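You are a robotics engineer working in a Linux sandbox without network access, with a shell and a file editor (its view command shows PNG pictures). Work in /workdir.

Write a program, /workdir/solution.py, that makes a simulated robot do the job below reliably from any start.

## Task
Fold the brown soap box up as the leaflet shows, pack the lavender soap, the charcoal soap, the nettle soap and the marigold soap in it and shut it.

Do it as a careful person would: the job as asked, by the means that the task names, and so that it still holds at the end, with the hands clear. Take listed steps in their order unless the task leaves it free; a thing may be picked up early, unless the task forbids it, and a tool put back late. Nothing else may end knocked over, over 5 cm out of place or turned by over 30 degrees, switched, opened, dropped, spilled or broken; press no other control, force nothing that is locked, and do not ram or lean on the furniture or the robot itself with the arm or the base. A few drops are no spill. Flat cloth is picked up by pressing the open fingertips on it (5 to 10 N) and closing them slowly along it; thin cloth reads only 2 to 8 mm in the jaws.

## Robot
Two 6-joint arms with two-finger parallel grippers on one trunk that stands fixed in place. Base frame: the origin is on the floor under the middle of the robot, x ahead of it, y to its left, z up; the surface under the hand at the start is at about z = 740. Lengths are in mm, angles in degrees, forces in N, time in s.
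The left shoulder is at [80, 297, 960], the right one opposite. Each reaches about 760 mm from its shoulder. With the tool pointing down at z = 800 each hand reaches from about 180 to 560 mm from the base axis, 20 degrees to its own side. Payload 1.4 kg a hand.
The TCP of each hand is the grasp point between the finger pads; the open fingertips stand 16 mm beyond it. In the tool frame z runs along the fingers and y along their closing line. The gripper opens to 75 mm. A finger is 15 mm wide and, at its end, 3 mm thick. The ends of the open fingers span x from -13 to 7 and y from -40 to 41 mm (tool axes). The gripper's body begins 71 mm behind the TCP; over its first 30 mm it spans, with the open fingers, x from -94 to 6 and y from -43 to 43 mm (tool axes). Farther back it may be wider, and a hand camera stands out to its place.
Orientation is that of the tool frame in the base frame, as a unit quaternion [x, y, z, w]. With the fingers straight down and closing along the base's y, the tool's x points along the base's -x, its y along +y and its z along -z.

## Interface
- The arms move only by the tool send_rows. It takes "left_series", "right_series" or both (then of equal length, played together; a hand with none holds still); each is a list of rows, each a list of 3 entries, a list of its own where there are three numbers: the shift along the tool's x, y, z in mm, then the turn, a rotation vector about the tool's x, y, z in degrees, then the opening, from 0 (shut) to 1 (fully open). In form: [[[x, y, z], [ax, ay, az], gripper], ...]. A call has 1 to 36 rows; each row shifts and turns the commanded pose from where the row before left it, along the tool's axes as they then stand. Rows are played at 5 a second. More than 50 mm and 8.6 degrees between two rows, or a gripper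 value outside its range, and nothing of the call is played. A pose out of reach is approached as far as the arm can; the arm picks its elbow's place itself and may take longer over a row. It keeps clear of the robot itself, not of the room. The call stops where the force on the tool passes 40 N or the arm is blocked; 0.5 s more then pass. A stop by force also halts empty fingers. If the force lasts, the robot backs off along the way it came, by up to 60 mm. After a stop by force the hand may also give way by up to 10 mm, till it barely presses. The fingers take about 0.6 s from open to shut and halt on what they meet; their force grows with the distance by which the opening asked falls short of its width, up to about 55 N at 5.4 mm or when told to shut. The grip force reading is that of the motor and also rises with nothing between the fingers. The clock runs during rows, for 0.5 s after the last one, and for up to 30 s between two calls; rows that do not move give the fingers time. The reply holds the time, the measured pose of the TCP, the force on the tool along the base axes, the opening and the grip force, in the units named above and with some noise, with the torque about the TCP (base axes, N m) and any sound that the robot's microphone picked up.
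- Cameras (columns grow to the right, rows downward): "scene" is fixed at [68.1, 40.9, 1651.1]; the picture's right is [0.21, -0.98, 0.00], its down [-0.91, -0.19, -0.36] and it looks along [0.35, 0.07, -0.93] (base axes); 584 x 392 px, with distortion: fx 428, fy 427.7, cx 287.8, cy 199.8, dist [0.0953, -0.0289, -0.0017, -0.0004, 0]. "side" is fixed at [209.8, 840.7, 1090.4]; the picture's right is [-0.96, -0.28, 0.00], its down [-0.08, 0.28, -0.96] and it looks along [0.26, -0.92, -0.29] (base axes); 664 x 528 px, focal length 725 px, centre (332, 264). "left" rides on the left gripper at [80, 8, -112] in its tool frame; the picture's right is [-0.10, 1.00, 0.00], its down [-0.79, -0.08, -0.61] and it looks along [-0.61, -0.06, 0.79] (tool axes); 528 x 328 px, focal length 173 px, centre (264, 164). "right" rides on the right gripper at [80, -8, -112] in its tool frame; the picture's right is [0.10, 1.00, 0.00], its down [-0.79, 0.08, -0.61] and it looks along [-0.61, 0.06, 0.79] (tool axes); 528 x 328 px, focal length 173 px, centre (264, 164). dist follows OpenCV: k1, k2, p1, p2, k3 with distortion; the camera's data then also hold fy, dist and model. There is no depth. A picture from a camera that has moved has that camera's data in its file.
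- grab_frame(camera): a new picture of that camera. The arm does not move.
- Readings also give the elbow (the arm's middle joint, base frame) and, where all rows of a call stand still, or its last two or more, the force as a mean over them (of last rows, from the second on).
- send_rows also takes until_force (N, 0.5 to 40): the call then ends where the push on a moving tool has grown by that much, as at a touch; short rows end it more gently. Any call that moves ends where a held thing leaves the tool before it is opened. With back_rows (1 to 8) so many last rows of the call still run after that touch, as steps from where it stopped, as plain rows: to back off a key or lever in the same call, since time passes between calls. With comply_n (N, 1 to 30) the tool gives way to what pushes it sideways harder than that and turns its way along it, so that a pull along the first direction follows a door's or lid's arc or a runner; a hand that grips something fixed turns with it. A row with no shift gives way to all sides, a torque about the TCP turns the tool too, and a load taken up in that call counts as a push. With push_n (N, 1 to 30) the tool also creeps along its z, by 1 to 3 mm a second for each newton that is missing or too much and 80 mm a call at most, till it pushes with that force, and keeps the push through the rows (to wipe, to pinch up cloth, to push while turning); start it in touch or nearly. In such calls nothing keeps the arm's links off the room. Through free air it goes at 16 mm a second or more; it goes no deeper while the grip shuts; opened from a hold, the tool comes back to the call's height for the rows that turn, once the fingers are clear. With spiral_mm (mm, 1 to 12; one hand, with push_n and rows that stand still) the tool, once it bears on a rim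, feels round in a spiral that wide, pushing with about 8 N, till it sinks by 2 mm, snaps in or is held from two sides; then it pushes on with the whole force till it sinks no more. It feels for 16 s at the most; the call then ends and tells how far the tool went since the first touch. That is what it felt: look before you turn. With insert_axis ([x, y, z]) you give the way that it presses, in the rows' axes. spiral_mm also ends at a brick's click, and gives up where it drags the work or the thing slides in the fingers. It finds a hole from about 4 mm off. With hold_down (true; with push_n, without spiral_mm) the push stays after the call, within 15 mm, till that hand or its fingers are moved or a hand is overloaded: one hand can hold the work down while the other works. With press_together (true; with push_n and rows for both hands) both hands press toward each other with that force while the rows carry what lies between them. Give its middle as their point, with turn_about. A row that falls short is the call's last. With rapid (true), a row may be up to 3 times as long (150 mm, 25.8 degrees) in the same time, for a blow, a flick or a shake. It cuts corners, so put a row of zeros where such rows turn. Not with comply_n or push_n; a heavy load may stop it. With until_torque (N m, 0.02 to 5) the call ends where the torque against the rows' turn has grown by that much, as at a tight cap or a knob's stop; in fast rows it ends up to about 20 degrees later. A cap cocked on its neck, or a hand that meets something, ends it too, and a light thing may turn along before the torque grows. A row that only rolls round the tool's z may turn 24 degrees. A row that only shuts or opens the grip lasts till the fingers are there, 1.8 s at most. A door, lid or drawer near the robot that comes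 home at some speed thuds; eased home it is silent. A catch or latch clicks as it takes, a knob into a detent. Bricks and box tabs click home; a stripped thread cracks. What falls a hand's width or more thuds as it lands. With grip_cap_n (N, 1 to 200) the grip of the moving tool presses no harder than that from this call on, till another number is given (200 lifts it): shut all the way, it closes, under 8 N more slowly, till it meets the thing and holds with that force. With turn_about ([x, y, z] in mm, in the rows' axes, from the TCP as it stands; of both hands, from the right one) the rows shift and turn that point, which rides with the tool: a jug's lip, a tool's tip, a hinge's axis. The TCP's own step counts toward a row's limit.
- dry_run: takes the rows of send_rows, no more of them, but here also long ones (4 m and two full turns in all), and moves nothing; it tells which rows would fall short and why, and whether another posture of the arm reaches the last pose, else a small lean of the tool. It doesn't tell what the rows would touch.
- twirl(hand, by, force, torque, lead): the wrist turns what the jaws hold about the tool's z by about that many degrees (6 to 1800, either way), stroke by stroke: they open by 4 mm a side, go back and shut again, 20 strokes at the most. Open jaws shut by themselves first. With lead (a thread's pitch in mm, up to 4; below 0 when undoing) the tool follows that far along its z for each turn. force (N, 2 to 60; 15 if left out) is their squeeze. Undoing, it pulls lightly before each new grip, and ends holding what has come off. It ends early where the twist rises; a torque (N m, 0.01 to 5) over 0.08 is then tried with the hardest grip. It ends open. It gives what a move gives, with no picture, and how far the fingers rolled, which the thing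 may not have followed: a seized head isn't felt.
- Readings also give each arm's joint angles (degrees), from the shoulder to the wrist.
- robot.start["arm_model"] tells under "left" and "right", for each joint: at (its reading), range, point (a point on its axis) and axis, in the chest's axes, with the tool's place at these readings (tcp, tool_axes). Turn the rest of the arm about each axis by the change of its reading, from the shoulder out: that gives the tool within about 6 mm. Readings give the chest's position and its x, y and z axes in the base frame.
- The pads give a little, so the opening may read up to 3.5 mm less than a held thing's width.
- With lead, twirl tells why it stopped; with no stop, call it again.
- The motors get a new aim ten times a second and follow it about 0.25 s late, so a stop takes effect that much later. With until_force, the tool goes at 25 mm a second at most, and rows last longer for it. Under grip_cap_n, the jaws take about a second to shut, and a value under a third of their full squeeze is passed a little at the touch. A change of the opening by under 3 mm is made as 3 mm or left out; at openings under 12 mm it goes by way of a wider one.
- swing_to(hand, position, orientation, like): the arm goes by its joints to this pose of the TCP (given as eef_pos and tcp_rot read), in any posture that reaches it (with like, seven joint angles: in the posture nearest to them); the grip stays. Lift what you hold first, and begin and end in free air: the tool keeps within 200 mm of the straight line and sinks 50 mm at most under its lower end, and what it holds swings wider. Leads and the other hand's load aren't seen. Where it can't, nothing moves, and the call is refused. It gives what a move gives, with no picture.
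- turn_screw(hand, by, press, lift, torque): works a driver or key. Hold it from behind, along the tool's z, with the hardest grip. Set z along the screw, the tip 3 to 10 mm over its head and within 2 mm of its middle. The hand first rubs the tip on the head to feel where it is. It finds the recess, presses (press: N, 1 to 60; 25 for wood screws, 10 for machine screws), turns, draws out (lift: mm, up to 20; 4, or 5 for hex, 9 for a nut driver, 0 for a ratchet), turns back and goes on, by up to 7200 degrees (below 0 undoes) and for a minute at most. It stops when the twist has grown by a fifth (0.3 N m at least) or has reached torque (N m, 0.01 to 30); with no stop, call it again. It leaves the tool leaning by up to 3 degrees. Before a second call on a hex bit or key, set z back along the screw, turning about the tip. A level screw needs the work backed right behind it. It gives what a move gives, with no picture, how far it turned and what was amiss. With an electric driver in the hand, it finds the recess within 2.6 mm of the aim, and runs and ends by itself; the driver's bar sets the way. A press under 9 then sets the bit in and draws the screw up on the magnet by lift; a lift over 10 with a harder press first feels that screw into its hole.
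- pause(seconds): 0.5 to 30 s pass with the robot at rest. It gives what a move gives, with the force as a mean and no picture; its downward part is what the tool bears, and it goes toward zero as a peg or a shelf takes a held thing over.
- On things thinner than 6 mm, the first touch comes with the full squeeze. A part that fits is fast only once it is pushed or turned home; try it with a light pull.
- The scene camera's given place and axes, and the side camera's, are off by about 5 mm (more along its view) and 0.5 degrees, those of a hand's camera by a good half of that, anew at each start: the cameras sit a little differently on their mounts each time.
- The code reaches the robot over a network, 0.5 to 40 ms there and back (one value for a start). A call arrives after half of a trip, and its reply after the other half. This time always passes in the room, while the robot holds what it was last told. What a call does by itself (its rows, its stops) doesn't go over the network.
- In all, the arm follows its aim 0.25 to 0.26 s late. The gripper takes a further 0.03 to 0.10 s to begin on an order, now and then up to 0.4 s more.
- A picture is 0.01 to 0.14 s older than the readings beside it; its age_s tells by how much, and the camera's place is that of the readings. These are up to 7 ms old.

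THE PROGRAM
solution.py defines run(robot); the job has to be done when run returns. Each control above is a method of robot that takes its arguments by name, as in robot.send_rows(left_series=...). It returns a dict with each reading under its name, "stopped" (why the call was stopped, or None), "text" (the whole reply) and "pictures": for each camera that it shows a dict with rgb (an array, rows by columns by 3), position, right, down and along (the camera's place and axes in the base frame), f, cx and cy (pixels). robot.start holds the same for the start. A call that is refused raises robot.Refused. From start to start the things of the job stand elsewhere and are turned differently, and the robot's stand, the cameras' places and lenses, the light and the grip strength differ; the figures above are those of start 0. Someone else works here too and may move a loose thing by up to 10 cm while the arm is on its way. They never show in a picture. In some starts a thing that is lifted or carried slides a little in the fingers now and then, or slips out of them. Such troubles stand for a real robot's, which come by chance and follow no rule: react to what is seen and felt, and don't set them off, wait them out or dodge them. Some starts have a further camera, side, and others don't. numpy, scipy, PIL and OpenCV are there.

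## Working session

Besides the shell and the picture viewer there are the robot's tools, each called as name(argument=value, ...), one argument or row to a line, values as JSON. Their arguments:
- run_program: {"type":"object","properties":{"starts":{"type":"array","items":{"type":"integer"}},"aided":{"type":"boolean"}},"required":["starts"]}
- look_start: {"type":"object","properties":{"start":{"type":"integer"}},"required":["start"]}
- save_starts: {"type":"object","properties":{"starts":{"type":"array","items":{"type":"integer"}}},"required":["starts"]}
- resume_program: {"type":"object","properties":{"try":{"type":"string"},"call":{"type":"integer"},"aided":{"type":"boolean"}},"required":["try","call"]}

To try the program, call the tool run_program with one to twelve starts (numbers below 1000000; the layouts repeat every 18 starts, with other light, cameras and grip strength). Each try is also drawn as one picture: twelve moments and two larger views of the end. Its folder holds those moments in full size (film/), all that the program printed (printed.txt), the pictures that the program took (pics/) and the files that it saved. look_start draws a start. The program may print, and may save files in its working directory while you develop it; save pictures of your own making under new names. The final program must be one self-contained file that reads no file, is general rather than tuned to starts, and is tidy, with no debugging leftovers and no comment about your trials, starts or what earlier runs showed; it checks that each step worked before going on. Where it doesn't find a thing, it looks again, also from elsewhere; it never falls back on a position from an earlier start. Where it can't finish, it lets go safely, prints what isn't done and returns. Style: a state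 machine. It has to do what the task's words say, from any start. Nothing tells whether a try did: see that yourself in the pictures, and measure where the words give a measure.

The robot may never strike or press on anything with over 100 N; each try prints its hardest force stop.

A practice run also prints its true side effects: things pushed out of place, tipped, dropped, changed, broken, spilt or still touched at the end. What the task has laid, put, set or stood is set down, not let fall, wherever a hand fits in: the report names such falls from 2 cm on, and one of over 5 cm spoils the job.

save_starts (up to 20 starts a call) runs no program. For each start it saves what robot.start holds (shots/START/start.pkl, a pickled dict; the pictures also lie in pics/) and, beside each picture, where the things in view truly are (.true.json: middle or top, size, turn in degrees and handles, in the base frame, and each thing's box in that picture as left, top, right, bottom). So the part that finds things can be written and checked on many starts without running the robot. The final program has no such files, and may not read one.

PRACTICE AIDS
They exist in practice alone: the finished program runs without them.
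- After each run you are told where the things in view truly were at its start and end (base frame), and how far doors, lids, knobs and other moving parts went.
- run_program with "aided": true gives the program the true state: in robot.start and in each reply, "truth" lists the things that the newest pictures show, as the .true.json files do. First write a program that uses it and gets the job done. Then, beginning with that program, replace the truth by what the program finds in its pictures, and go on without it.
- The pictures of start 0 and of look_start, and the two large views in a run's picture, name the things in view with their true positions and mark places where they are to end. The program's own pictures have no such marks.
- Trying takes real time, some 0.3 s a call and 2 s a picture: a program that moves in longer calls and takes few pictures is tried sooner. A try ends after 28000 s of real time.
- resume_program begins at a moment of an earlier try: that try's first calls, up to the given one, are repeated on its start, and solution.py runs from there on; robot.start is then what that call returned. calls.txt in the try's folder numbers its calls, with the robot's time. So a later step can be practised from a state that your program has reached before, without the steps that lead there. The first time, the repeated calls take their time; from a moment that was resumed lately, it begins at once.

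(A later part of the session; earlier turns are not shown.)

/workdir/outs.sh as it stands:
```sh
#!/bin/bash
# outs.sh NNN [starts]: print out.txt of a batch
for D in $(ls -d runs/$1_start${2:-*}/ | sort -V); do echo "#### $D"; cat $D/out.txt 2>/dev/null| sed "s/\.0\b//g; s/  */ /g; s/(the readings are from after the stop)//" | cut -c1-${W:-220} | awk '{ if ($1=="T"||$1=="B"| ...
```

```bash
cd /workdir; cat src/g_fold.py
```

```text
# ---------------------------------------------------------------- folding the tray

def hold(rig, arm, u, v, force, lean=33.0, sideways=(0, 0)):
    """Holds the base down under shut fingers, the hand leaning out of the other one's way."""
    def aim(z, push=(0, 0, 0)):
        return rig.on_box((u, v, z), 0, 3, -arm.side * lean, 0, force=push)

    while u < 45 and not arm.clear(arm.command(aim(3, (*sideways, -force)))):
        u += 5
    if rig.fingertip(arm)[2] < 20:
        rig.move(arm, arm.aim.shifted(0 * UP), arm.aim.shifted(12 * UP), aim(15))
    else:
        rig.swing({arm: [aim(75)]})
    rig.move(arm, aim(3), aim(3, (*sideways, -force)), step=15)


def side_u(rig, arm):
    """Where a side wall is worked on: by its middle, unless that is too near the robot."""
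    return np.clip(308 - rig.box.at((0, 110 * arm.side, 0))[0], -8, 50)


def at_side(rig, arm, angle, radius, roll, gap=30, force=0, push=0, z=0):
    """The outer fingertip under a side wall that is folded so far, bearing across it and pushing toward its crease."""
    s = arm.side
    along, across = vec(0, s * cos(angle), sin(angle)), vec(0, -s * sin(angle), cos(angle))
    return rig.on_box(vec(side_u(rig, arm), s * SIDE_V, z) + radius * along, 0, 0, -roll * s, gap,
                      (0, s * gap / 2, TIP), force * across - push * along)


def side_polar(rig, arm):
    """The angle and the distance at which the outer fingertip stands from the side's crease."""
    _, v, z = rig.box.local(arm.point(arm.aim.point))
    return bearing(arm.side * v - SIDE_V, z), np.hypot(arm.side * v - SIDE_V, z)


def pry_side(rig, arm):
    """Presses a pad on the flat side's cut edge and takes it up; the crease keeps a little of that."""
    def aim(angle, off=0, force=0, push=0, z=0):
        return at_side(rig, arm, angle, WALL + off, 8, 46, force, push, z)

    rig.swing({arm: [aim(0, 10, z=70)]})
    rig.move(arm, aim(0, 10, z=15), aim(0, 8, -3), step=12)
    rig.move(arm, aim(0, 0, -3, 15), step=14)
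    rig.move(arm, aim(2, 0, 2, 16), aim(18, 0, 8, 15), aim(32, 0, 9, 12), aim(34, 0, 9, 12, 6), step=10)
    if side_polar(rig, arm)[0] < 36:
        rig.move(arm, aim(36, 0, 9, 11, 15), step=10)
    rig.move(arm, aim(44, 4), aim(32, 17), step=15)


def break_side(rig, arm):
    """Gets a fingertip under the raised edge and lifts, ever harder, until the crease gives."""
    rig.move(arm, at_side(rig, arm, 20, 56, 40), at_side(rig, arm, 0, 50, 40, force=-2, z=1),
             at_side(rig, arm, 0, 31, 40, force=-1, push=3, z=1), step=12)
    force, (angle, radius) = 7, side_polar(rig, arm)
    for _ in range(10):
        rig.move(arm, at_side(rig, arm, angle + 8, min(radius, 38) - 2, 40, 30, force, 0.3 * force), step=14)
        before, (angle, radius) = angle, side_polar(rig, arm)
        if angle > 50 or radius > 44:
            break
        force = min(force + 1.5 * (angle - before < 6), 14)
    rig.move(arm, at_side(rig, arm, angle - 6, 39, 40), at_side(rig, arm, 16, 44, 40), step=15)


def raise_side(rig, arm):
    """Folds a side wall up and presses it well over, so that it springs back to upright."""
    s, name, holder = arm.side, arm.name + " side", rig.other(arm)
    rig.unsure = {name: (-5, 125), arm.name + " front ear": (-70, 20), arm.name + " back ear": (-70, 20)}

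    def aim(angle, force=0, radius=29):
        return at_side(rig, arm, angle, radius, np.interp(angle, (20, 60, 100), (40, 25, 10)), 30, force,
                       0.2 * force * (angle < 130), 3)

    if rig.box.folds[name] < 18:
        hold(rig, holder, side_u(rig, arm), -10 * s, 25, 35, (0, 6 * s))
        pry_side(rig, arm)
        rig.move(holder, holder.aim.shifted(0 * UP, force=-25 * UP))
        break_side(rig, arm)
    else:
        rig.swing({arm: [aim(0, 0, 54).shifted(70 * UP, 30)]})
    hold(rig, holder, side_u(rig, arm), -30 * s, 20, 35)
    rig.move(arm, aim(6, 0, 48), aim(0, 0, 25), aim(30, 4, 24), step=10)
    force, (angle, radius) = 4, side_polar(rig, arm)
    for _ in range(14):
        rig.move(arm, aim(angle + 17, force, 24), step=14)
        before, (angle, radius) = angle, side_polar(rig, arm)
        if angle > 122 or radius > 42:
            break
        force = min(force + 1.5 * (angle - before < 8), 12)
    if angle > 122 and radius < 38:
        rig.trace({arm: [aim(135, 7), aim(145, 12), aim(155, 18), aim(165, 24), aim(170, 27)]}, 4)
        rig.move(arm, aim(150, 3), aim(125, 0, 32), aim(100, 0, 33), aim(62, 0, 38), step=15)
    rig.box.folds.update({name: 88, arm.name + " front ear": -35, arm.name + " back ear": -35})
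    rig.lift(arm, holder)


def twist_ear(rig, arm, end, fold, least, most):
    """Pinches an ear (end is 1 at the back and -1 at the front) and turns it in about its crease."""
    s = arm.side

    def aim(angle, gap, z=16):
        heading = max(angle, least) if end > 0 else 180 - max(angle, least)
        return rig.on_box((end * (EAR_U + 35 * cos(angle)), s * (SIDE_V - 35 * sin(angle)), z), -s * heading, gap=gap)

    start, first = max(fold, fold / 2), max(fold, least)
    rig.swing({arm: [aim(start, 60 if fold < 30 else 36, 75)]})
    rig.move(arm, aim(start, None))
    rig.settle(arm)
    rig.move(arm, aim(max(start, 0), 30), aim(first, 0))
    rig.pinch(arm)
    rig.move(arm, *[aim(angle, 0) for angle in np.linspace(first, most, 9)[1:]], step=40)
    rest = 0.535 * most
    rig.move(arm, *[aim(angle, 0) for angle in np.linspace(most, rest, 4)[1:]],
             aim(rest, 18), aim(rest, 18), aim(rest, 18, 70))


def squeeze_ear(rig, arm):
    """Runs the open fingers along the side wall, which lays the back ear against it, and squeezes both."""
    def aim(u, inner, outer, z=18):
        return rig.on_box((EAR_U + u, arm.side * (SIDE_V - (inner + outer) / 2), z), gap=inner - outer)

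    rig.swing({arm: [aim(42, 22, -22, 70)]})
    rig.move(arm, aim(42, 22, -22))
    rig.move(arm, aim(10, 24, -20), aim(-6, 24, -16), aim(-18, 20, -8), aim(-26, 14, -3), step=8)
    rig.move(arm, aim(-26, 1.5, 1.5))
    rig.pinch(arm)
    rig.move(arm, aim(-26, 14, -2), aim(-18, 22, -4), aim(-6, 24, -10), aim(10, 24, -18), aim(16, 24, -20),
             aim(16, 24, -20, 70), step=12)


def fold_ear(rig, arm, end):
    name, holder = arm.name + (" back ear" if end > 0 else " front ear"), rig.other(arm)
    fold = rig.box.folds[name]
    rig.unsure = {name: (-60, 130), arm.name + " side": (60, 110)}
    hold(rig, holder, 0, 38 * holder.side, 15)
    if end < 0:
        twist_ear(rig, arm, end, fold, 25, 162)
    else:
        if fold < 50:
            twist_ear(rig, arm, end, fold, 0, 120)
        squeeze_ear(rig, arm)
    rig.box.folds[name] = 88
    rig.lift(arm, holder)


def tip_tray(rig):
    """Holds the back wall down and tips the tray up by a side wall; after that the lid stands off the table."""
    arm = rig.nearer(rig.box.y)
    s, holder = arm.side, rig.other(arm)
    rig.unsure = {"back": (0, 45), "lid": (-10, 30), arm.name + " side": (60, 110)}

    def aim(tilt, gap=None, z=18, pull=0):
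        place = vec(END_U, 0, 0) + rot([0, tilt, 0]) @ vec(-68, s * SIDE_V, z)
        return rig.on_box(place, 0, 23 - tilt, 0, gap, force=pull * vec(sin(tilt), 0, cos(tilt)))

    def on_back(z, force=0):
        return rig.on_box((104, -8 * s, z), 85 * s, 32, 0, 0, force=(0, 0, -force))

    rig.swing({holder: [on_back(75)], arm: [aim(0, 40, 75)]})
    rig.play({holder: holder.rows([on_back(12)]), arm: arm.rows([aim(0)])})
    rig.settle(*rig.arms)
    rig.move(holder, on_back(3), on_back(3, 27), step=15)
    rig.pinch(arm)
    rig.trace({arm: [aim(tilt, pull=4) for tilt in (12, 24, 33, 39)]}, 4)
    rig.move(arm, aim(28), aim(14))
    rig.move(holder, on_back(3), on_back(16))
    rig.move(arm, aim(0))
    rig.grip(26, arm)
    rig.box.folds["back"] = 12
    rig.lift(arm, holder)


def raise_back(rig):
    """Gets a fingertip under a wing and stands the lid up; it springs about half way back."""
    arm = rig.nearer(rig.box.y)
    s, holder = arm.side, rig.other(arm)
    rig.unsure = {"back": (5, 70), "lid": (-10, 40), arm.name + " wing": (-10, 30)}

    def aim(angle, v, force=0):
        along, across = vec(cos(angle), 0, sin(angle)), vec(-sin(angle), 0, cos(angle))
        return rig.on_box(vec(END_U, s * v, 0) + 112 * along - 6 * across, 0, 5, -42 * s, 0, force=force * across)

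    def on_base(z, force=0):
        return rig.on_box((10, 0, z), 85 * s, 28, 0, 0, force=(0, 0, -force))

    def on_table(v, z=0, force=0, inward=0):
        return rig.on_box((END_U + 112, s * v, z), 0, 5, -42 * s, 0, force=(0, -s * inward, -force))

    rig.swing({holder: [on_base(75)], arm: [on_table(146, 65)]})
    rig.play({holder: holder.rows([on_base(3), on_base(3, 22)], 15), arm: arm.rows([on_table(146, 2, 2)], 15)})
    rig.move(arm, on_table(128, 0, 2, 2), on_table(100, 0, 2, 2), step=8)
    rig.move(arm, aim(25, 92, 1), *[aim(angle, 92, 2.5) for angle in (45, 60, 75, 90, 102)], step=15)
    rig.move(arm, aim(75, 92), aim(50, 92), aim(35, 95), aim(35, 150))
    rig.box.folds["back"] = 39
    rig.lift(arm, holder)


def front_hands(rig, force, u=15, v=37, lean=32):
    """Has the farther hand hold the base down, and gives the nearer one for the work on the front."""
    arm = rig.nearer(rig.box.y)
    rig.unsure = {"front": (-5, 100), "top": (-10, 110), "inner": (-10, 130)}
    hold(rig, rig.other(arm), u, -v * arm.side, force, lean, (-force / 5, 0))
    return arm


def front_folds(box):
    """The front wall's angle, and how far the inner wall is bent against it."""
    return box.folds["front"], box.folds["top"] + box.folds["inner"]


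def front_is_locked(box):
    front, bend = front_folds(box)
    return front > 80 and bend > 135


def pry_front(rig):
    """Takes the three front panels up by their cut edge, in two goes; the weakest of their creases gives."""
    arm = front_hands(rig, 26)
    s = arm.side

    def aim(angle, off=0, push=0, rise=0, z=0):
        along, across = vec(-cos(angle), 0, sin(angle)), vec(sin(angle), 0, cos(angle))
        return rig.on_box(vec(-END_U, 20 * s, z) + (83.4 + off) * along, -90 * s, 3, 5 * s * max(0, 1 - angle / 45),
                          OPENING, (0, -s * OPENING / 2, TIP), rise * across - push * along)

    rig.swing({arm: [aim(0, 8, z=90)]})
    rig.move(arm, aim(0, 8, z=15), aim(0, 5, rise=-3), step=12)
    rig.move(arm, aim(0, 0, 11, -4), step=12)
    rig.move(arm, aim(2, 0, 11, 1), aim(12, 0, 11, 2), aim(24, -1, 11, 2), aim(34, -3, 11, 2), aim(46, -7, 11, 2),
             step=12)
    rig.move(arm, aim(32, -2, 6), aim(20, 0, 2), aim(12, 12), aim(0, 10, z=4), step=15)
    rig.move(arm, aim(0, 0, 2, 0, 2), aim(12, 0, 4, 0, -12), aim(30, 0, 5, 2, -15), aim(55, 0, 4, 3, -20),
             aim(70, 0, 2, 3, -22), aim(80, 0, 0, 3, -22), step=12)
    rig.move(arm, aim(55, 0, z=-16), aim(40, 14, z=-12))
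    rig.box.folds.update({"front": 22, "top": 35})
    rig.lift(arm, rig.other(arm))


def knead_front(rig):
    """Stands the inner wall up, pinches it down to the strip, and works both creases of the front wall by it."""
    arm = front_hands(rig, 26, 3, 33, 35)
    s, (front, bend) = arm.side, front_folds(rig.box)
    upright = np.clip(front + (1 if bend < 25 else 0.3) * (86 - front - bend), 8, 82)

    def at_edge(share, off=0, force=0):
        """The near pad on the cut edge, so far on the way to upright."""
        wall, inner = front + share * (upright - front), min(86, front + bend + share * (86 - front - bend))
        place = (-END_U - WALL * cos(wall) - 46 * cos(inner) - off, 28 * s,
                 max(5, WALL * sin(wall) + 44 * sin(inner) - 17))
        return rig.on_box(place, -90 * s, 8, 0, OPENING, (0, -s * OPENING / 2, TIP),
                          (force * sin(inner), 0, force * cos(inner)))

    def aim(angle, gap=0, lean=0, lift=0, up=4, off=0):
        place = -END_U - WALL * cos(angle) - up * sin(lean) - off, 28 * s, CARD / 2 + WALL * sin(angle) + up
        slant = angle + 15 if lift > 0 else angle / 2
        return rig.on_box(place, -90 * s, 8, -lean * s, gap, force=lift * vec(sin(slant), 0, cos(slant)))

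    def angle_now():
        u, _, z = rig.fingertip(arm)
        return bearing(-END_U - u, z - 5)

    rig.swing({arm: [at_edge(0, 12).shifted(60 * UP, OPENING)]})
    rig.move(arm, at_edge(0, 12), step=15)
    rig.settle(arm)
    rig.move(arm, at_edge(0, 0, 1), *[at_edge(share, 0, 3) for share in (0.3, 0.6, 1)], aim(upright, 14), step=12)
    rig.pinch(arm)
    if bend < 42:
        rig.move(arm, aim(min(upright, 45), 0, 8, -4), aim(min(upright, 25), 0, 13, -7), aim(8, 0, 18, -8), step=12)
    force, angle = 6, max(angle_now(), 20)
    for _ in range(9):
        rig.move(arm, aim(min(angle + 18, 88), 0, np.interp(angle, (40, 70), (17, 8)), force), step=12)
        before, angle = angle, angle_now()
        if angle > 78:
            break
        force = min(force + 1.5 * (angle - before < 9), 12)
    rig.move(arm, aim(88, 0, 8, 3), aim(65, 0, 8), aim(48, 0, 4), step=15)
    rig.move(arm, aim(48, 40, off=4), aim(48, 40, off=4), aim(48, 40, up=60, off=4), step=15)
    rig.box.folds.update({"front": 42, "top": 42, "inner": 2})
    rig.lift(arm, rig.other(arm))


def roll_front(rig):
    """Stands the front wall on the ears, rolls the inner wall over them and presses its tabs home."""
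    arm = front_hands(rig, 16)
    s, (front, bend) = arm.side, front_folds(rig.box)
    radius = np.interp(bend, (55, 75), (35, 25))

    def along(angle):
        return vec(-cos(angle), 0, sin(angle))

    def far_tip(place, gap, lean, ahead, down):
        return rig.on_box(place, -90 * s, 8, -lean * s, gap, (0, s * (gap / 2 + 1), TIP), (ahead, 0, -down))

    def pushing(wall, top, ahead=0, down=0, off=0, radius=radius):
        """The far fingertip on the inner wall, so far from the front wall's crest."""
        angle = wall + max(top, bend)
        place = WALL * along(wall) + radius * along(angle) + (CARD / 2 + off) * along(angle - 90)
        return far_tip(place + (-END_U, 42 * s, CARD / 2), 44, -14, ahead, down)

    def plunging(z, force):
        """The far fingertip presses the inner wall down, the near one stands just outside the front wall."""
        u = np.interp(z, (20, 29, 38), (-47, -42, -38))
        return far_tip((u, 42 * s, z), u + 81, np.interp(z, (26, 38), (-3, -13)), 1, force)

    def astride(u, z, gap, down=0, lean=0):
        """The near pad at u outside the wall."""
        return rig.on_box((u, 42 * s, z), -90 * s, 8, -lean * s, gap, (0, -s * gap / 2, TIP), (0, 0, -down))

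    def tip_now():
        return rig.box.local(arm.point(arm.aim.point))

    start = pushing(front, bend, off=11 + 22 * max(0, cos(front + bend)))
    rig.swing({arm: [start.shifted(55 * UP, 44)]})
    rig.move(arm, start, step=15)
    rig.settle(arm)
    rig.trace({arm: [pushing(front + 7, bend + 4, 1.5), pushing(max(64, front + 12), 54, 2.5), pushing(78, 62, 2.5, 1.5),
                     pushing(87, 73, 2.5, 3), pushing(89, 86, 2, 5)]}, 5)
    for _ in range(3):
        if tip_now()[0] < -48 and tip_now()[2] > 36:
            rig.trace({arm: [pushing(89, 86, 2.5, 3, radius=33)]}, 7)
    force, z = 9, tip_now()[2]
    for _ in range(9):
        rig.move(arm, plunging(min(z, 43) - 4, force), step=40)
        before, z = z, tip_now()[2]
        if z < 21:
            break
        force = min(force + 3 * (before - z < 3), 27)
    else:
        raise Trouble("the inner wall does not go down")
    rig.move(arm, astride(-79, 14, 24, 3, 2), astride(-79, 14, 24, 3, 2), astride(-81, 26, 22, 5, 18), step=40)
    rig.move(arm, astride(-76, 24, 0, 2, 18), astride(-74, 24, 0, 2, 18), step=40)
    rig.move(arm, astride(-71, 23, 0, 2, 4))
    rig.pinch(arm, grip_cap_n=14)
    for force in (12, 20, 28):
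        rig.move(arm, astride(-71, 20, 0, force, 4), step=40)
    rig.move(arm, astride(-71, 18, 0), astride(-84, 18, 30), astride(-84, 18, 30), astride(-84, 80, 30), step=15,
             grip_cap_n=200)
    rig.box.folds.update({"front": 89, "top": 82, "inner": 98})
    rig.lift(arm, rig.other(arm))


def seat_front(rig):
    """Presses the top of the front wall down over each tab."""
    arm = rig.nearer(rig.box.y)

    def aim(v, z, force=0):
        return rig.on_box((3.4 - END_U, v * arm.side, z), gap=0, force=(0, 0, -force))

    rig.swing({arm: [aim(45, 80)]})
    for v in (45, -45):
        rig.move(arm, aim(v, 54))
        rig.settle(arm, within=1.5)
        rig.move(arm, aim(v, 42, 4), aim(v, 41, 20), aim(v, 41, 20), aim(v, 42), aim(v, 54), step=10)
    rig.lift(arm)
```

```bash
cd /workdir; cat src/h_soap.py src/i_shut.py
```

```text
# ---------------------------------------------------------------- carrying the soaps

SLOTS = [(36, 43), (36, -43), (-24, 43), (-24, -43)]  # u and v; the soaps lie crosswise
GRASP, CARRY = 11.0, 54.0  # the fingertips over a held soap's underside, and that over the table on its way
HOVER = 75.0  # from so far above its grasp the hand looks at a soap


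def grasp(soap, turn, pitch, height=0.0, gap=None, force=(0, 0, 0)):
    return Aim((soap.x, soap.y, TABLE + soap.floor + GRASP + height), orient(soap.heading + turn, pitch), gap,
               force=force)


def handy(arm, soap, turn, pitch):
    """Whether the hand gets round the soap so, clear of the joints' stops and of the robot's own front."""
    for height in (0, CARRY):
        aim = grasp(soap, turn, pitch, height)
        q = arm.joints(aim.tcp, aim.R)
        if slack(q) < 7.5 or q[2] < ELBOW_BEND + 1 or not arm.clear(q):
            return False
    return True


def plan_carry(rig, soap, goals, turns):
    """The handiest arm, goal, turns of the hand against the soap at both ends, and pitch; or None."""
    plans = []
    for arm in rig.arms:
        far = np.hypot(*(vec(soap.x, soap.y) - shoulder(arm.side)[:2])) / 10
        plans += [(far + awkward + pitch, arm, turn, pitch) for turn, awkward in turns
                  for pitch in (0, 6, 12, 18, 24, 30, 36, 41, 45) if handy(arm, soap, turn, pitch)]
    best = np.inf, None
    for cost, arm, turn, pitch in sorted(plans, key=lambda plan: plan[0]):
        ends = ((cost + 7 * rank, goal, turn + flip) for rank, goal in enumerate(goals) for flip in (0, 180))
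        end = next((end for end in ends if end[0] < best[0] and handy(arm, *end[1:], pitch)), None)
        if end and rig.allows(arm, grasp(soap, turn, pitch, HOVER + 8, OPENING), grasp(soap, turn, pitch)):
            best = end[0], (arm, end[1], turn, end[2], pitch)
    return best[1]


def pick_soap(rig, arm, soap, turn, pitch):
    """Looks at the soap from just above and takes it; gives up if it no longer lies where it was seen."""
    rig.swing({arm: [grasp(soap, turn, pitch, HOVER, OPENING)]})
    rig.rest()
    seen = fit_soap(rig, rig.look(arm), soap)
    if not seen or np.hypot(seen.x - soap.x, seen.y - soap.y) > 22 or abs(wrap(seen.heading - soap.heading)) > 14:
        rig.park(arm)
        return False
    soap.x, soap.y, soap.heading = seen.x, seen.y, seen.heading
    width = SOAP[0] if abs(sin(turn)) > 0.7 else SOAP[1] / abs(cos(turn))
    rig.move(arm, grasp(soap, turn, pitch, 28, min(OPENING, width + (10 if soap.floor else 23))))
    rig.settle(arm, within=1.2)
    rig.trace({arm: [grasp(soap, turn, pitch, 12), grasp(soap, turn, pitch)]}, 4)
    if arm.point(vec(0, 0, TIP))[2] > arm.aim.place[2] + 7:
        raise Trouble("a finger landed on the %s soap" % soap.name)
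    rig.grip(0, arm, grip_cap_n=25)
    if abs(arm.width - width) > 9:
        raise Trouble("the %s soap is not in the fingers" % soap.name)
    rig.laden = arm
    rig.move(arm, grasp(soap, turn, pitch, CARRY, 0))
    return True


def bring_soap(rig, arm, start, goal, turn, pitch):
    """Carries the held soap round the lid and lowers it; tells whether it came down all the way."""
    box, way = rig.box, [grasp(goal, turn, pitch, CARRY)]
    (u0, v0, _), (u1, v1, _) = (box.local((soap.x, soap.y, 0)) for soap in (start, goal))
    if max(u0, u1) > 60 and min(abs(v0), abs(v1)) < 100:
        beside = box.at((min(u0, u1), 185 * np.sign(max(v0, v1, key=abs)), GRASP + CARRY))
        way.insert(0, Aim(beside, arm.aim.toward(way[0], 0.6).R))
    rig.move(arm, *way, step=25)
    rig.settle(arm, within=1.2)
    rig.trace({arm: [grasp(goal, turn, pitch, 30), grasp(goal, turn, pitch, 14),
                     grasp(goal, turn, pitch, force=-2 * UP)]}, 3)
    return arm.point(vec(0, 0, TIP))[2] < arm.aim.place[2] + 9


def carry_soap(rig, soap, plan):
    arm, goal, turn, last, pitch = plan
    if not pick_soap(rig, arm, soap, turn, pitch):
        return
    if not bring_soap(rig, arm, soap, goal, last, pitch):
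        rig.move(arm, grasp(goal, last, pitch, CARRY))
        bring_soap(rig, arm, goal, soap, turn, pitch)
        goal = soap
    rig.laden = None
    rig.grip(min(OPENING, arm.width + 9), arm, grip_cap_n=200)
    rig.soaps[soap.name] = goal
    rig.lift(arm, height=110)
    rig.park(arm)


def draw_soap(rig, soap):
    """Slides a soap that cannot be grasped a little toward a handier place, under the shut fingertips."""
    arm = rig.nearer(soap.y)
    start = vec(soap.x, soap.y, TABLE + soap.floor + SOAP[2])
    out = start - shoulder(arm.side)
    way = (vec(420, 250 * arm.side, start[2]) - start) / np.hypot(420 - soap.x, 250 * arm.side - soap.y)
    for turn in (0, 60, -60, 90, -90):
        def aim(ahead, height=0, force=0):
            return Aim(start + ahead * way + height * UP, orient(bearing(*out[:2]) + turn), 0,
                       force=force * (0.6 * way - UP))

        if rig.allows(arm, aim(10, 50), aim(10), aim(80)):
            rig.swing({arm: [aim(10, 50)]})
            rig.settle(arm)
            rig.move(arm, aim(10), aim(10, 0, 6), aim(80, 0, 6), step=10)
            rig.lift(arm)
            return rig.park(arm)
    raise Trouble("the %s soap cannot be reached" % soap.name)


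def put_aside(rig, soap):
    """Takes a soap in whatever way it can be had and sets it down lengthwise on a free, handy spot."""
    goals = [Soap(soap.name, x, y, 0.0) for x, y in free_spots(rig, soap)[:400:16]]
    turns = [(turn + flip, awkward) for flip in (0, 180)
             for turn, awkward in ((0, 0), (15, 20), (-15, 20), (90, 28), (28, 40), (-28, 40))]
    plan = plan_carry(rig, soap, goals, turns)
    if plan:
        carry_soap(rig, soap, plan)
    else:
        draw_soap(rig, soap)


def slot(rig, name, u, v):
    return Soap(name, *rig.box.at((u, v, 0))[:2], rig.box.heading + 90, CARD)


def is_packed(rig, soap):
    """Whether the soap lies flat in a slot, clear of the wings and the flap that are to come down."""
    corners = rig.box.local(soap.outline())
    return (corners[:, 0].min() > -59 and abs(corners[:, 1]).max() < 83.5
            and any((abs(corners.mean(0)[:2] - place) < (8, 9)).all() for place in SLOTS)
            and abs(wrap(soap.heading - rig.box.heading - 90, 180)) < 12)


def pack_soap(rig, soap):
    """Puts the soap in a free slot, or first somewhere handier."""
    others = raster([other.outline() for other in rig.soaps.values() if other is not soap])
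    slots = [slot(rig, soap.name, *place) for place in SLOTS]
    free = [goal for goal in slots if not (others & raster([goal.outline(-4)])).any()]
    side = np.sign(rig.box.local((soap.x, soap.y, 0))[1])
    free.sort(key=lambda goal: np.sign(rig.box.local((goal.x, goal.y, 0))[1]) != side)
    plan = plan_carry(rig, soap, free, [(0, 0), (180, 0)])
    if plan:
        carry_soap(rig, soap, plan)
    else:
        put_aside(rig, soap)


# ---------------------------------------------------------------- shutting the lid

def from_side(side, slant):
    """The tool's rotation, on the flat blank, that pinches a panel of the lid from beside it."""
    return rot([0, 90, 0]) @ orient(-90 * side, slant)


def scoop(rig, arm, rise, radius, v, behind=-2, slant=60):
    """The open fingers astride the lid's side edge, the lid standing at rise degrees."""
    R = yaw(rig.box.heading) @ rot([0, np.interp(rise, (60, 88), (14, 0)), 0]) @ orient(-90 * arm.side, slant)
    return Aim(rig.box.at((END_U + radius * cos(rise) - behind, arm.side * v, radius * sin(rise))), R, OPENING)


def fold_flap(rig):
    """One hand holds the front wall; the other stands the lid up and turns the tuck flap over."""
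    arm = rig.nearer(rig.box.y)
    s, holder, R = arm.side, rig.other(arm), from_side(arm.side, 60)
    rig.unsure = {"back": (10, 95), "lid": (-10, 70), "flap": (-10, 110)}

    def on_wall(z, gap=None, force=0):
        return rig.on_box((3.4 - END_U, -60 * s, z), 90 * s, 20, 0, gap, force=(0, 0, -force))

    def aim(back, lid, flap, gap=None, out=0):
        return rig.on_panel("flap", {"back": back, "lid": lid, "flap": flap},
                            vec(FLAP_U + 11, 42 * s, CARD / 2) - out * R[:, 2], R, gap)

    rig.swing({holder: [on_wall(80, 30)]})
    rig.move(holder, on_wall(24))
    rig.settle(holder)
    rig.pinch(holder)
    rig.move(holder, on_wall(24, 0, 10))
    rise = lid_rise(rig.box) + 4
    rig.swing({arm: [scoop(rig, arm, rise, 110, 170).shifted(50 * UP, OPENING)]})
    rig.move(arm, *[scoop(rig, arm, *way) for way in ((rise, 110, 160), (rise, 110, 101), (65, 115, 98, 15),
                                                     (88, 135, 90, 32), (88, 185, 70, 32), (88, 188, 42, 32))])
    rig.settle(arm)
    rig.move(arm, aim(80, 8, 0, 8).trimmed(arm.aim.trim), step=8)
    rig.pinch(arm)
    for way in ((65, 10, 35), (50, 10, 75), (38, 8, 110), (32, 8, 124)):
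        rig.move(arm, aim(*way))
    rig.move(arm, aim(36, 7, 90), aim(40, 6, 62))
    rig.grip(24, arm)
    rig.move(arm, aim(40, 6, 62, 24, 110))
    rig.move(holder, on_wall(24))
    rig.grip(30, holder)
    rig.box.folds.update({"back": 40, "lid": 4, "flap": 60})
    rig.lift(arm, holder)


def fold_wing(rig, arm):
    """One hand bears on a soap; the other pinches a wing, creases the lid by it if need be, and turns it in."""
    s, holder, name, R = arm.side, rig.other(arm), arm.name + " wing", from_side(arm.side, 68)
    rise, lid = lid_rise(rig.box) + 4, rig.box.folds["lid"] + 2
    rig.unsure = {"back": (10, 95), "lid": (-10, 70), "flap": (20, 100), name: (-10, 110)}

    def on_soap(z, force=0):
        return rig.on_box((-24, -48 * s, z), 30 * s, 26, 31 * s, 0, force=(0, 0, -force))

    def aim(back, lid, wing=0, gap=None, out=0, force=0):
        return rig.on_panel(name, {"back": back, "lid": lid, name: wing}, vec(182, 93 * s, CARD / 2) - out * R[:, 2], R,
                            gap, force * vec(sin(back), 0, -cos(back)))

    rig.swing({holder: [on_soap(90)], arm: [scoop(rig, arm, rise, 108, 170).shifted(40 * UP, OPENING)]})
    rig.move(holder, on_soap(29), on_soap(27, 20), step=15)
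    rig.move(arm, *[scoop(rig, arm, *way) for way in ((rise, 108, 160), (rise, 108, 101), (70, 108, 96, 30, 68))])
    rig.settle(arm)
    rig.move(arm, aim(74 - lid, lid, 0, 8).trimmed(arm.aim.trim), step=8)
    rig.settle(arm)
    rig.pinch(arm)
    if lid < 22:
        for back, lid, force in ((70, 22, 3), (58, 38, 4), (50, 50, 4), (46, 57, 3), (47, 30, 0)):
            rig.move(arm, aim(back, lid, force=force))
    for angles in ((20, 40, 60), (80, 100, 115, 128), (100, 80, 62)):
        rig.move(arm, *[aim(74 - lid, lid, wing) for wing in angles])
    rig.move(arm, aim(42, lid, 62))
    rig.grip(20, arm)
    rig.move(arm, aim(42, lid, 62, 20, 60))
    rig.box.folds.update({"back": 42, "lid": lid, name: 60})
    rig.lift(holder)
    rig.park()


def lower_lid(rig):
    """Two fingertips squeeze the wings in and carry the lid down by them, to between the side walls."""
    folds = dict(rig.box.folds)
    back, lid = folds["back"], folds["lid"]
    rig.unsure = {"back": (20, 95), "lid": (0, 95), "flap": (0, 100), "left wing": (20, 110), "right wing": (20, 110)}

    def aim(arm, back, lid, wing=None, squeeze=0, off=0, lead=0):
        s, name = arm.side, arm.name + " wing"
        place = rig.on_panel(name, {"back": back, "lid": lid, name: wing or folds[name]}, vec(203, 108 * s, -3 - off),
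                             np.eye(3)).place
        force = -lead * sin(back + lid), -s * squeeze, lead * cos(back + lid)
        return rig.on_box(rig.box.local(place), 0, 20, -28 * s, 0, force=force)

    rig.swing({arm: [aim(arm, back, lid, off=15).shifted(vec(0, 30 * arm.side, 20), 0)] for arm in rig.arms})
    rig.together(lambda arm: [aim(arm, back, lid, off=6)], 15)
    rig.settle(*rig.arms)
    ways = [(back + 2, lid + 1, 75, 2), (back + 4, lid + 2, 90, 4), (55, 30, 98, 5), (68, 40, 98, 5, 0, 0.5),
            (81, 50, 98, 5, 0, 0.7), (90, 58, 98, 5, 0, 1), (90, 66, 96, 5, 0, 1)]
    rig.trace({arm: [aim(arm, *way) for way in ways] for arm in rig.arms}, 3)
    rig.together(lambda arm: [aim(arm, 90, 66, 96), aim(arm, 90, 66, 90, off=12), aim(arm, 90, 66, 90, off=25)], 15)
    rig.box.folds.update({"back": 87, "lid": 71, "left wing": 87, "right wing": 87})
    rig.lift(*rig.arms)


def lid_slope(box):
    return 180 - box.folds["back"] - box.folds["lid"]


def flap_edge(box):
    """u and z of the tuck flap's free edge."""
    turn, shift = box.frames()["flap"]
    return box.local(turn @ vec(BLANK[:, 0].max(), 0, CARD / 2) + shift)[::2]


def at_flap(rig, arm, u, z, push=0, down=0, lean=None):
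    """The shut fingertips at the front of the box, leaning so as to reach in under the lid."""
    lean = np.interp(u, (-96, -72), (12, 25)) if lean is None else lean
    return rig.on_box((u, 22 * arm.side, z), -90 * arm.side, 24, lean * arm.side, 0, force=(push, 0, -down))


def lift_lid(rig):
    """Raises a lid that has come down with its flap outside, by a fingertip under the flap's edge."""
    arm = rig.nearer(rig.box.y)
    edge, height = flap_edge(rig.box)
    rig.unsure = {"back": (70, 95), "lid": (50, 100), "flap": (-20, 110)}
    rig.swing({arm: [at_flap(rig, arm, edge - 13, height + 55)]})
    rig.move(arm, at_flap(rig, arm, edge - 13, height - 14), step=15)
    rig.settle(arm)
    rig.move(arm, at_flap(rig, arm, -82, height - 14, 1.5, lean=32), at_flap(rig, arm, -80, 48, 1.5, -2, 32),
             at_flap(rig, arm, -78, 66, 1, -1.5, 32), step=8)
    rig.move(arm, at_flap(rig, arm, -100, 70), step=15)
    rig.box.folds["lid"] = 68
    rig.lift(arm)


def tuck_flap(rig):
    """One fingertip takes the flap's edge in past the front wall and down, while the other presses the lid after it."""
    arm = rig.nearer(rig.box.y)
    s, holder, slope, (edge, height) = arm.side, rig.other(arm), lid_slope(rig.box), flap_edge(rig.box)
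    rig.unsure = {"back": (70, 95), "lid": (50, 100), "flap": (-20, 110)}

    def on_lid(slope, force=0, up=0):
        return rig.on_box((END_U + 1 - 50 * cos(slope), -22 * s, 43.5 + 50 * sin(slope) + up), 0, 6, 28 * s, 0,
                          force=(-0.4 * min(force, 9), 0, -force))

    def slope_now():
        u, _, z = rig.fingertip(holder)
        return bearing(END_U + 1 - u, z - 43.5)

    def aim(*where):
        return at_flap(rig, arm, *where)

    rig.swing({holder: [on_lid(slope, up=50)]})
    rig.move(holder, on_lid(slope, up=9))
    rig.swing({arm: [aim(edge - 13, height + 45)]})
    rig.move(arm, aim(edge - 13, height - 8), step=15)
    rig.settle(arm, holder, within=1.5)
    rig.trace({arm: [aim(edge + 2, height - 8, 1)]}, 2)
    z = max(height - 10, 52)
    rig.trace({arm: [aim(-76, z, 1.5)]}, 2)
    rig.move(holder, on_lid(slope, 6.5), step=8)
    rig.trace({arm: [aim(-66, max(z - 6, 52), 2.5), aim(-56, max(z - 10, 52), 3), aim(-53, max(z - 14, 52), 3)]}, 3)
    for slope, force, z in ((15, 8, 46), (12, 9, 39), (9, 10, 35)):
        rig.play({holder: holder.rows([on_lid(slope, force)]), arm: arm.rows([aim(-54, z, 3.5, 1.5)], 8)})
    for force in range(12, 25, 2):
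        if slope_now() < 8 or rig.fingertip(arm)[2] > 44:
            break
        rig.move(holder, on_lid(7, force))
    tucked = slope_now() < 11
    rig.move(holder, on_lid(slope_now(), 9 * tucked))
    rig.move(arm, aim(-59, 38), aim(-68, 53), aim(-88, 72), step=15)
    if tucked:
        rig.move(holder, on_lid(0, 8), step=8)
        rig.box.folds.update({"back": 89, "lid": 90, "flap": 90})
    rig.lift(arm, holder)


def press_lid(rig):
    """Presses the lid's front down level with the walls."""
    arm = rig.nearer(rig.box.y)
    rig.unsure = {"lid": (60, 100)}

    def aim(z, force=0):
        return rig.on_box((-45, 0, z), -45 * arm.side, 10, 0, 0, force=(0, 0, -force))

    rig.swing({arm: [aim(110)]})
    rig.move(arm, aim(70))
    rig.settle(arm)
    for force in (0, 2, 4, 6, 9):
        rig.move(arm, aim(44, force), step=8)
        if rig.fingertip(arm)[2] < 45:
            break
    rig.lift(arm)
```

```bash
cd /workdir; cat src/y_dev.py; cat e.py; cat show.py; cat lab.py
```

```text
# ---- dev hooks
import pickle, builtins, copy, time
np.set_printoptions(suppress=True, linewidth=200, precision=1)
_f = open('out.txt', 'w'); _v = open('verb.txt', 'w')
def note(*a, only=False):
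    for f in (_v,) if only else (_f, _v): builtins.print(*[round(float(x), 2) if isinstance(x, (float, np.floating)) else x for x in a], file=f, flush=True)
def print(*a): note('##', *a)
class Abort(BaseException): pass
DEV = dict(truth_box=False, truth_soap=False, stop=None, visits=4, troubles=4, verbose=False, resume=None)
class Spy:
    def __init__(s, robot):
        s.robot = robot; s.start = robot.start; s.Refused = robot.Refused; s.n = 0; s.T = {}; s.when = {}; s.seen = []; s.log = []; s.rig = None; s.tag = ''; s.truth(robot.start)
    def truth(s, r):
        if r.get('truth') is not None and r.get('pictures'):
            s.seen = []
            for t in r['truth']:
                k = t['name'].replace('brown soap box', '').strip() or 'box'; s.T[k] = t; s.seen.append(k); s.when[k] = s.n
    def __getattr__(s, name):
        def call(**kw):
            try: r = getattr(s.robot, name)(**kw)
            finally: s.n += 1
            s.truth(r)
            if name == 'grab_frame':
                c = kw['camera']; p = dict(r['pictures'][c]); p['rgb'] = cv2.imencode('.png', p['rgb'])[1]; g = s.rig
                s.log.append(dict(n=s.n, cam=c, pic=p, T=dict(s.T), when=dict(s.when), seen=list(s.seen), tag=s.tag, box=dump(g.box), unsure=dict(g.unsure),
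                                  arms=dump(g.arms), scene=g.scene, soaps=dump(g.soaps)))
            elif name != 'dry_run':
                extra = [l for l in r['text'].split('\n') if not l.startswith(('t:', 'left_', 'right_', 'chest', 'left joints allow', 'right joints allow', 'stops so far'))]
                if extra or r['stopped']: note('   !', s.n, [l.replace('the commanded pose is now the measured one', '').replace('approached as far as the arm can', '') for l in extra])
            return r
        return call
SAVED = {}; TOLD = {}; SPY = []
def keep(rig, tag):
    spy = rig.robot; d = {k: v for k, v in rig.__dict__.items() if k not in ('robot', 'reply')}
    SAVED[spy.n] = pickle.dumps(dict(n=spy.n, t=rig.reply["t"], T=spy.T, when=spy.when, d=dump(d), state=tag))
def dump(x):
    if isinstance(x, (Arm, Box, Aim, Soap)): return ('@', type(x).__name__, {k: dump(v) for k, v in x.__dict__.items()})
    if isinstance(x, dict): return {k: dump(v) for k, v in x.items()}
    if isinstance(x, list): return [dump(v) for v in x]
    return copy.deepcopy(x)
def undump(x):
    if isinstance(x, tuple) and len(x) == 3 and isinstance(x[0], str) and x[0] == '@':
        o = object.__new__(globals()[x[1]]); o.__dict__.update(undump(x[2]))
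    if isinstance(x, tuple) and len(x) == 3 and isinstance(x[0], str) and x[0] == '@':
        if x[1] == 'Box' and not hasattr(o, 'fixed'):
            o.fixed = {'base'}
            if front_is_locked(o) and o.folds['flap'] > 30:
                tray = [name for name in PANELS if name.split()[-1] in ("front", "top", "inner", "side", "ear")]; o.folds.update(dict.fromkeys(tray, 89.5)); o.fixed.update(tray)
        return o
    if isinstance(x, dict): return {k: undump(v) for k, v in x.items()}
    if isinstance(x, list): return [undump(v) for v in x]
    return x
def begin(robot, resume=None):
    spy = Spy(robot); SPY[:] = [spy]
    if not resume: spy.rig = Rig(spy); return spy.rig, surveying
    if isinstance(resume, list):
        def far(r):
            d = undump(pickle.loads(pickle.load(open('/workdir/runs/%s/keep.pkl' % r[0], 'rb'))[r[1]])['d'])
            return sum(np.linalg.norm(a.motor_pose[0] - robot.start[a.name + '_eef_pos']) for a in d['arms']) + abs(pickle.loads(pickle.load(open('/workdir/runs/%s/keep.pkl' % r[0], 'rb'))[r[1]]).get('t', robot.start['t']) - robot.start['t'])
        resume = min(resume, key=far); note('resume', resume, far(resume))
    SAVED.update({n: v for n, v in pickle.load(open('/workdir/runs/%s/keep.pkl' % resume[0], 'rb')).items() if n <= resume[1]})
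    k = pickle.loads(SAVED[resume[1]]); rig = object.__new__(Rig); rig.__dict__.update(undump(k['d']))
    rig.left, rig.right = rig.arms; rig.robot = spy; rig.reply = robot.start; spy.n = k['n']; spy.T = k['T']; spy.when = k['when']; spy.rig = rig
    return rig, globals()[{'folding_front': 'raising_front'}.get(k['state'], k['state'])]
def finish(rig):
    pickle.dump(rig.robot.log, open('log.pkl', 'wb')); pickle.dump(SAVED, open('keep.pkl', 'wb'))
ints = lambda v: ','.join('%d' % round(x) for x in v)
def say(rig, arm, tag='', only=False):
    a = arm.aim; R1 = arm.pose[1]; b = rig.box; Q = yaw(-b.heading)
    note(' ', arm.name[0], rig.robot.n, ints(b.local(a.place)), ints(Q @ a.force) if a.force.any() else '', 'tip', ints(b.local(arm.point(a.point))), 'rot', ints(Q @ unrot(R1 @ a.R.T)), 'F', ints(Q @ arm.force), 'w%.1f' % arm.width, tag, only=only)
short = lambda k: ''.join(w[0] for w in k.split()).upper() if k != 'flap' else 'FL'
def angles(rig, *cams):
    seen = set(); T = rig.robot.T
    for c in cams: rig.picture(c); seen |= set(rig.robot.seen)
    if 'box' not in T: return ''
    b = T['box']
    now = {short(k): '%.0f' % T[k]['now'] for k in sorted(seen) if 'now' in T[k]}
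    if 'box' in seen: now['box'] = '%d,%d,%d/%d/%d' % (*b['centre'], wrap(b['yaw'] + 90), b['tilt'])
    out = ' '.join('%s=%s' % (k, v) for k, v in now.items() if v != TOLD.get(k, '0') and (v != '-0' or k in TOLD)); TOLD.update(now)
    return '[' + out + ']'
TNAME = {'front': 'front wall', 'top': 'wall top', 'inner': 'inner wall', 'back': 'back wall', 'lid': 'lid', 'flap': 'lid flap', 'left wing': 'left lid wing', 'right wing': 'right lid wing'}
def tpose(T):
    b = T['box']; return vec(b['centre'][0], b['centre'][1], wrap(b['yaw'] + 90))
def tback(T):
    l = T['lid']; p = tpose(T)
    return float(bearing((vec(*l['centre'][:2]) - p[:2]) @ vec(cos(p[2]), sin(p[2])) - END_U, l['centre'][2] - 741.3) - bearing(39.3 + 68.8 * cos(l['now']), 68.8 * sin(l['now'])))
def warp(off, x, y, h):
    a, b = off; d = b[2] - a[2]; return (*(b[:2] + yaw(d)[:2, :2] @ (vec(x, y) - a[:2])), wrap(h + d))
def tbox(T, off=None, when=None):
    box = Box(*(warp(off, *tpose(T)) if off else tpose(T)))
    for k in PANELS:
        t = T.get(TNAME.get(k, k))
        if t and 'now' in t: box.folds[k] = t['now']
    if when and 'lid' in T and when.get('back wall', -9) < when['lid'] - 6: box.folds['back'] = tback(T)
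    return box
def tell(box, old=None):
    return '%.0f,%.0f,%.0f ' % tuple(box.pose) + ' '.join('%s=%.0f' % (short(k), v) for k, v in box.folds.items() if abs(v - (old.folds[k] if old else 0)) > 3.5)
def overlay(view, box, scale=2, colour=(0, 255, 0)):
    im = cv2.resize(np.ascontiguousarray(view.picture['rgb'][..., ::-1]), None, fx=scale, fy=scale, interpolation=cv2.INTER_CUBIC)
    return wire(im, view, box, scale, colour)
def wire(im, view, box, scale, colour):
    F = box.frames()
    for k, (_, o, _, _) in PANELS.items():
        R, t = F[k]; P = np.c_[o, np.full(len(o), CARD / 2)] @ R.T + t
        if (view.local(P)[:, 2] > 10).all():
            cv2.polylines(im, [np.int32(((view.project(P) + .5) * scale - .5) * 16)], True, colour, 1, cv2.LINE_AA, 4)
    return im
def tsoap(rig, name):
    t = rig.robot.T[name + ' soap']; x, y, h = warp(rig.off, *t['centre'][:2], t['yaw'])
    return Soap(name, x, y, h, CARD if t['centre'][2] > 753.5 else 0.0)

def patch(rig):
    G = globals(); spy = rig.robot; real = {k: G.get(k) for k in ('survey', 'track', 'find_soaps', 'fit_soap')}; last = [None]
    def survey_(rig):
        real['survey'](rig); note('survey', tell(rig.box), 'edge', rig.edge, 'room', np.round(rig.room), 'stations', np.round(stations(rig)))
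        if 'box' in spy.T: rig.off = tpose(spy.T), rig.box.pose; note('off', rig.off[1] - rig.off[0])
    def track_(box, views, unsure):
        try:
            if not DEV['truth_box']: return real['track'](box, views, unsure)
            t = tbox(spy.T, rig.off, spy.when); box.x, box.y, box.heading = t.pose; box.folds.update(t.folds)
        finally:
            if 'box' in spy.T:
                t = tbox(spy.T, rig.off, spy.when); fresh = [k for k in PANELS if spy.when.get(TNAME.get(k, k), -9) > spy.n - 4]
                for k in PANELS:
                    if k not in fresh: t.folds[k] = box.folds[k] if abs(box.folds[k] - t.folds[k]) > 14 else t.folds[k]
                e = box.pose - t.pose; d = {k: box.folds[k] - v for k, v in t.folds.items()}; d['top'] += d.pop('inner')
                err = (ints(e) + ' ' if (abs(e) > (3.5, 3.5, 1.8)).any() else '') + ' '.join('%s%+.0f' % (short(k), v) for k, v in d.items() if abs(v) > 12.5 and not (front_is_locked(t) and front_is_locked(box) and ('ear' in k or k == 'top')))
                note('   T', tell(t, last[0]), 'tilt %d' % spy.T['box']['tilt'] if spy.T['box']['tilt'] else '', 'ERR ' + err if err else ''); last[0] = t
            else: note('   B', tell(box, last[0])); last[0] = copy.deepcopy(box)
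    def find_soaps_(rig, views):
        if DEV['truth_soap']: return {n: tsoap(rig, n) for n in SOAP_NAMES if spy.when.get(n + ' soap', -9) > spy.n - len(views)}
        return real['find_soaps'](rig, views)
    def fit_soap_(rig, view, soap):
        if not DEV['truth_soap']: return real['fit_soap'](rig, view, soap)
        s = tsoap(rig, soap.name); s.heading = soap.heading + wrap(s.heading - soap.heading, 180); return s
    G.update(survey=survey_, track=track_, find_soaps=find_soaps_, fit_soap=fit_soap_)
    def traced(name):
        f = G[name]
        def g(rig, *a, **k):
            note(' >', name, spy.n, *[x.name if hasattr(x, 'name') else np.round(x) if isinstance(x, float) else '' if isinstance(x, tuple) else x for x in a]); spy.tag = name
            if name == 'carry_soap': p = a[1]; note('     ', p[0].name, '(%.0f,%.0f,%.0f)' % (a[0].x, a[0].y, a[0].heading), '->(%.0f,%.0f)' % (p[1].x, p[1].y), p[2:])
            try: f(rig, *a, **k); spy.tag = ''
            except Trouble:
                for arm in rig.arms: say(rig, arm)
                if DEV.get('snap', True):
                    for c in ('left', 'right', 'side' if 'side' in spy.start['pictures'] else 'scene'): rig.picture(c)
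                spy.tag = ''; raise
        G[name] = g
    for n in ('turn_blank shift_box raise_side fold_ear tip_tray raise_back pry_front knead_front draw_soap roll_front seat_front carry_soap fold_flap fold_wing lower_lid lift_lid tuck_flap press_lid').split(): traced(n)
    play = Rig.play
    def play_(self, plans, *a, **o):
        play(self, plans, *a, **o)
        v = DEV['verbose'] or {}
        for arm in plans:
            if not spy.tag or not self.box: continue
            c = v[spy.tag](arm, len(plans)) if spy.tag in v else ()
            say(self, arm, angles(self, *c) if c else '', only=True)
    Rig.play = play_

def run(robot):
    rig, state = begin(robot, DEV['resume']); patch(rig); visits = {}; troubles = 0; t0 = time.time()
    try:
        while state:
            name = state.__name__
            visits[name] = visits.get(name, 0) + 1; keep(rig, name)
            if name == DEV['stop']: break
            if visits[name] > DEV['visits'] + {'clearing': 4, 'packing': 6, 'turning': 2, 'raising_sides': 4, 'folding_back_ears': 2, 'folding_front_ears': 2, 'raising_front': 2, 'rolling_front': 2, 'folding_wings': 2}.get(name, 0): note('GAVE UP', name); return
            try: state = state(rig)
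            except (Trouble, robot.Refused) as trouble:
                note('## TROUBLE', rig.robot.n, name, str(trouble)[:60]); troubles += 1
                if troubles > DEV['troubles']: return
                recover(rig)
        note('END', rig.robot.n, 't', rig.reply['t'], 'real', time.time() - t0, 'clicks', rig.clicks)
    except Abort: note('ABORT')
    finally: finish(rig)
DEV.update(troubles=4, visits=5)
from lab import *
a=sys.argv; show(a[1],[int(x) for x in a[4:]],int(a[2]),float(a[3]))
import pickle,glob,sys
from mont import mont
exec(''.join(open(f).read() for f in sorted(glob.glob('/workdir/src/[a-y]_*.py'))).replace("open('out.txt', 'w')","__import__('sys').stdout"))
print=builtins.print
def state(run,n):
    K=pickle.loads(pickle.load(open('/workdir/runs/%s/keep.pkl'%run,'rb'))[n]);return undump(K['d'])
def log(run):
    L=pickle.load(open('/workdir/runs/%s/log.pkl'%run,'rb'))
    for e in L:
        if e['pic']['rgb'].ndim<3: e['pic']['rgb']=cv2.imdecode(e['pic']['rgb'],1)
    return L
def show(run,ns,cols=3,scale=1.0,crop=None):
    L=[e for e in log(run) if e['n'] in ns]; print([(e['n'],e['cam']) for e in L]); ims=[]
    for e in L:
        im=np.ascontiguousarray(e['pic']['rgb'][...,::-1])
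        if e['cam']=='side' and e['box']:
            v=View(e['pic']); c=v.project(undump(e['box']).at([0,0,50])); x0=int(np.clip(c[0]-200,0,264)); y0=int(np.clip(c[1]-150,0,280)); im=cv2.resize(im[y0:y0+248,x0:x0+400],(528,328),interpolation=cv2.INTER_CUBIC)
        ims.append(im)
    mont(ims,'/workdir/v/a.png',cols,scale)
```

```bash
cd /workdir; for s in 44 47 52; do ./outs.sh 087 $s | tail -n +2 | awk '/pry_front/{p=1} p'; done
```

```text
 > pry_front 340 T 398,-19,4 F=25 T=6 
 > knead_front 356 T 397,-20,4 F=46 T=35 
 > roll_front 374 T 397,-22,4 F=52 T=52 I=65 LS=87 RS=87 
 > roll_front 405 T 395,-23,5 I=68 FL=-16 
 > roll_front 430 T 395,-24,6 
 > roll_front 456 T 395,-26,6 
 > roll_front 482
 ! 496 ['stopped in row 1 (right hand): the held thing left the tool; ']
 ! 498 ['stopped in row 4 (right hand): the held thing left the tool; '] T 395,-26,8 
 > shift_box 513 395 T 392,-20,-0 
 > roll_front 529
 ! 540 ['stopped in row 4 (right hand): the held thing left the tool; '] T 393,-21,1 FL=0 ERR FL-14 RW-14
GAVE UP rolling_front
 > pry_front 364
 ! 368 ['stopped in row 9 (left hand): the force on the tool passed its limit at 40 N ; ']
 l 368 -163,20,0 0,0,-3 tip -165,20,6 rot 0,0,0 F 0,-2,0 w74.9 
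 r 368 15,-37,3 -5,0,-26 tip 17,-33,10 rot 2,0,0 F 1,0,0 w0 
## TROUBLE 371 raising_front stopped in row 9 (left hand): the force on the tool passed i T 390,2,0 ERR LBE+13
 > pry_front 386 T 398,2,-4 F=21 ERR LBE+13
 > knead_front 402 T 398,3,-5 F=44 T=39 ERR LBE+14
 > roll_front 423
 ! 439 ['stopped in row 4 (left hand): the held thing left the tool; '] T 399,5,-6 F=52 T=49 I=65 ERR LBE+14
 > shift_box 454 395 T 393,0,0 
 > roll_front 469
 l 488 -46,42,22 1,0,-27 tip -49,43,25 rot 1,0,0 F -2,-3,27 w36.2 
 r 488 15,-37,3 -3,0,-16 tip 6,-45,1 rot -3,2,0 F 3,-1,19 w0 
## TROUBLE 491 rolling_front the inner wall does not go down T 391,0,0 T=38 FL=-24 
 > roll_front 506
 l 524 15,37,3 -3,0,-16 tip 8,39,1 rot 0,2,0 F 2,0,14 w0 
 r 524 -71,-42,23 0,0,-2 tip -76,-47,9 rot -1,1,1 F 1,2,-5 w38.4 
## TROUBLE 527 rolling_front no card between the fingers T 391,-2,1 T=34 LBE=84 ERR LBE+18
 > roll_front 542 T 389,-1,2 T=45 ERR 5,0,0 LBE+19
 > roll_front 568
 ! 579 ['stopped in row 1 (right hand): the force on the tool passed its limit at 40 N ; ']
 l 579 15,37,3 -3,0,-16 tip 17,32,9 rot -2,0,0 F 0,1,0 w0 
 r 579 -45,-42,27 2,0,-3 tip -46,-44,14 rot -1,1,0 F 0,0,0 w43.8 
## TROUBLE 582 rolling_front stopped in row 1 (right hand): the force on the tool passed T 393,-2,3 FL=-20 ERR 4,1,-1 LBE+19
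 > roll_front 597
 l 612 15,37,3 -3,0,-16 tip 8,37,2 rot 0,1,0 F 3,-1,14 w0 
 r 612 -71,-42,23 0,0,-2 tip -76,-48,10 rot -1,1,1 F 1,1,-6 w38.6 
## TROUBLE 615 rolling_front no card between the fingers
 > pry_front 357 T 399,-0,3 F=18 T=10 
 > knead_front 373 T 397,-0,3 F=41 T=45 
 > roll_front 392 T 396,1,3 F=52 T=49 I=66 RBE=86 ERR 4,1,0 FL-14
 > roll_front 422
 l 442 -47,42,19 1,0,-27 tip -49,42,22 rot 0,0,0 F -1,1,27 w37.4 
 r 442 15,-37,3 -3,0,-16 tip 10,-37,0 rot -1,1,0 F 2,1,14 w0 
## TROUBLE 445 rolling_front the inner wall does not go down T 397,2,1 T=35 ERR FL-14
 > roll_front 460
 l 480 -47,42,20 1,0,-27 tip -48,43,23 rot 1,0,0 F 1,-2,26 w35.8 
 r 480 15,-37,3 -3,0,-16 tip 9,-38,0 rot -1,1,0 F 4,0,15 w0 
## TROUBLE 483 rolling_front the inner wall does not go down T 398,2,-1 FL=-16 
 > roll_front 498
 l 518 -46,42,22 1,0,-27 tip -47,44,24 rot 1,0,0 F -1,-1,25 w35.8 
 r 518 15,-37,3 -3,0,-16 tip 10,-38,0 rot 0,1,0 F 5,1,14 w0 
## TROUBLE 521 rolling_front the inner wall does not go down
```

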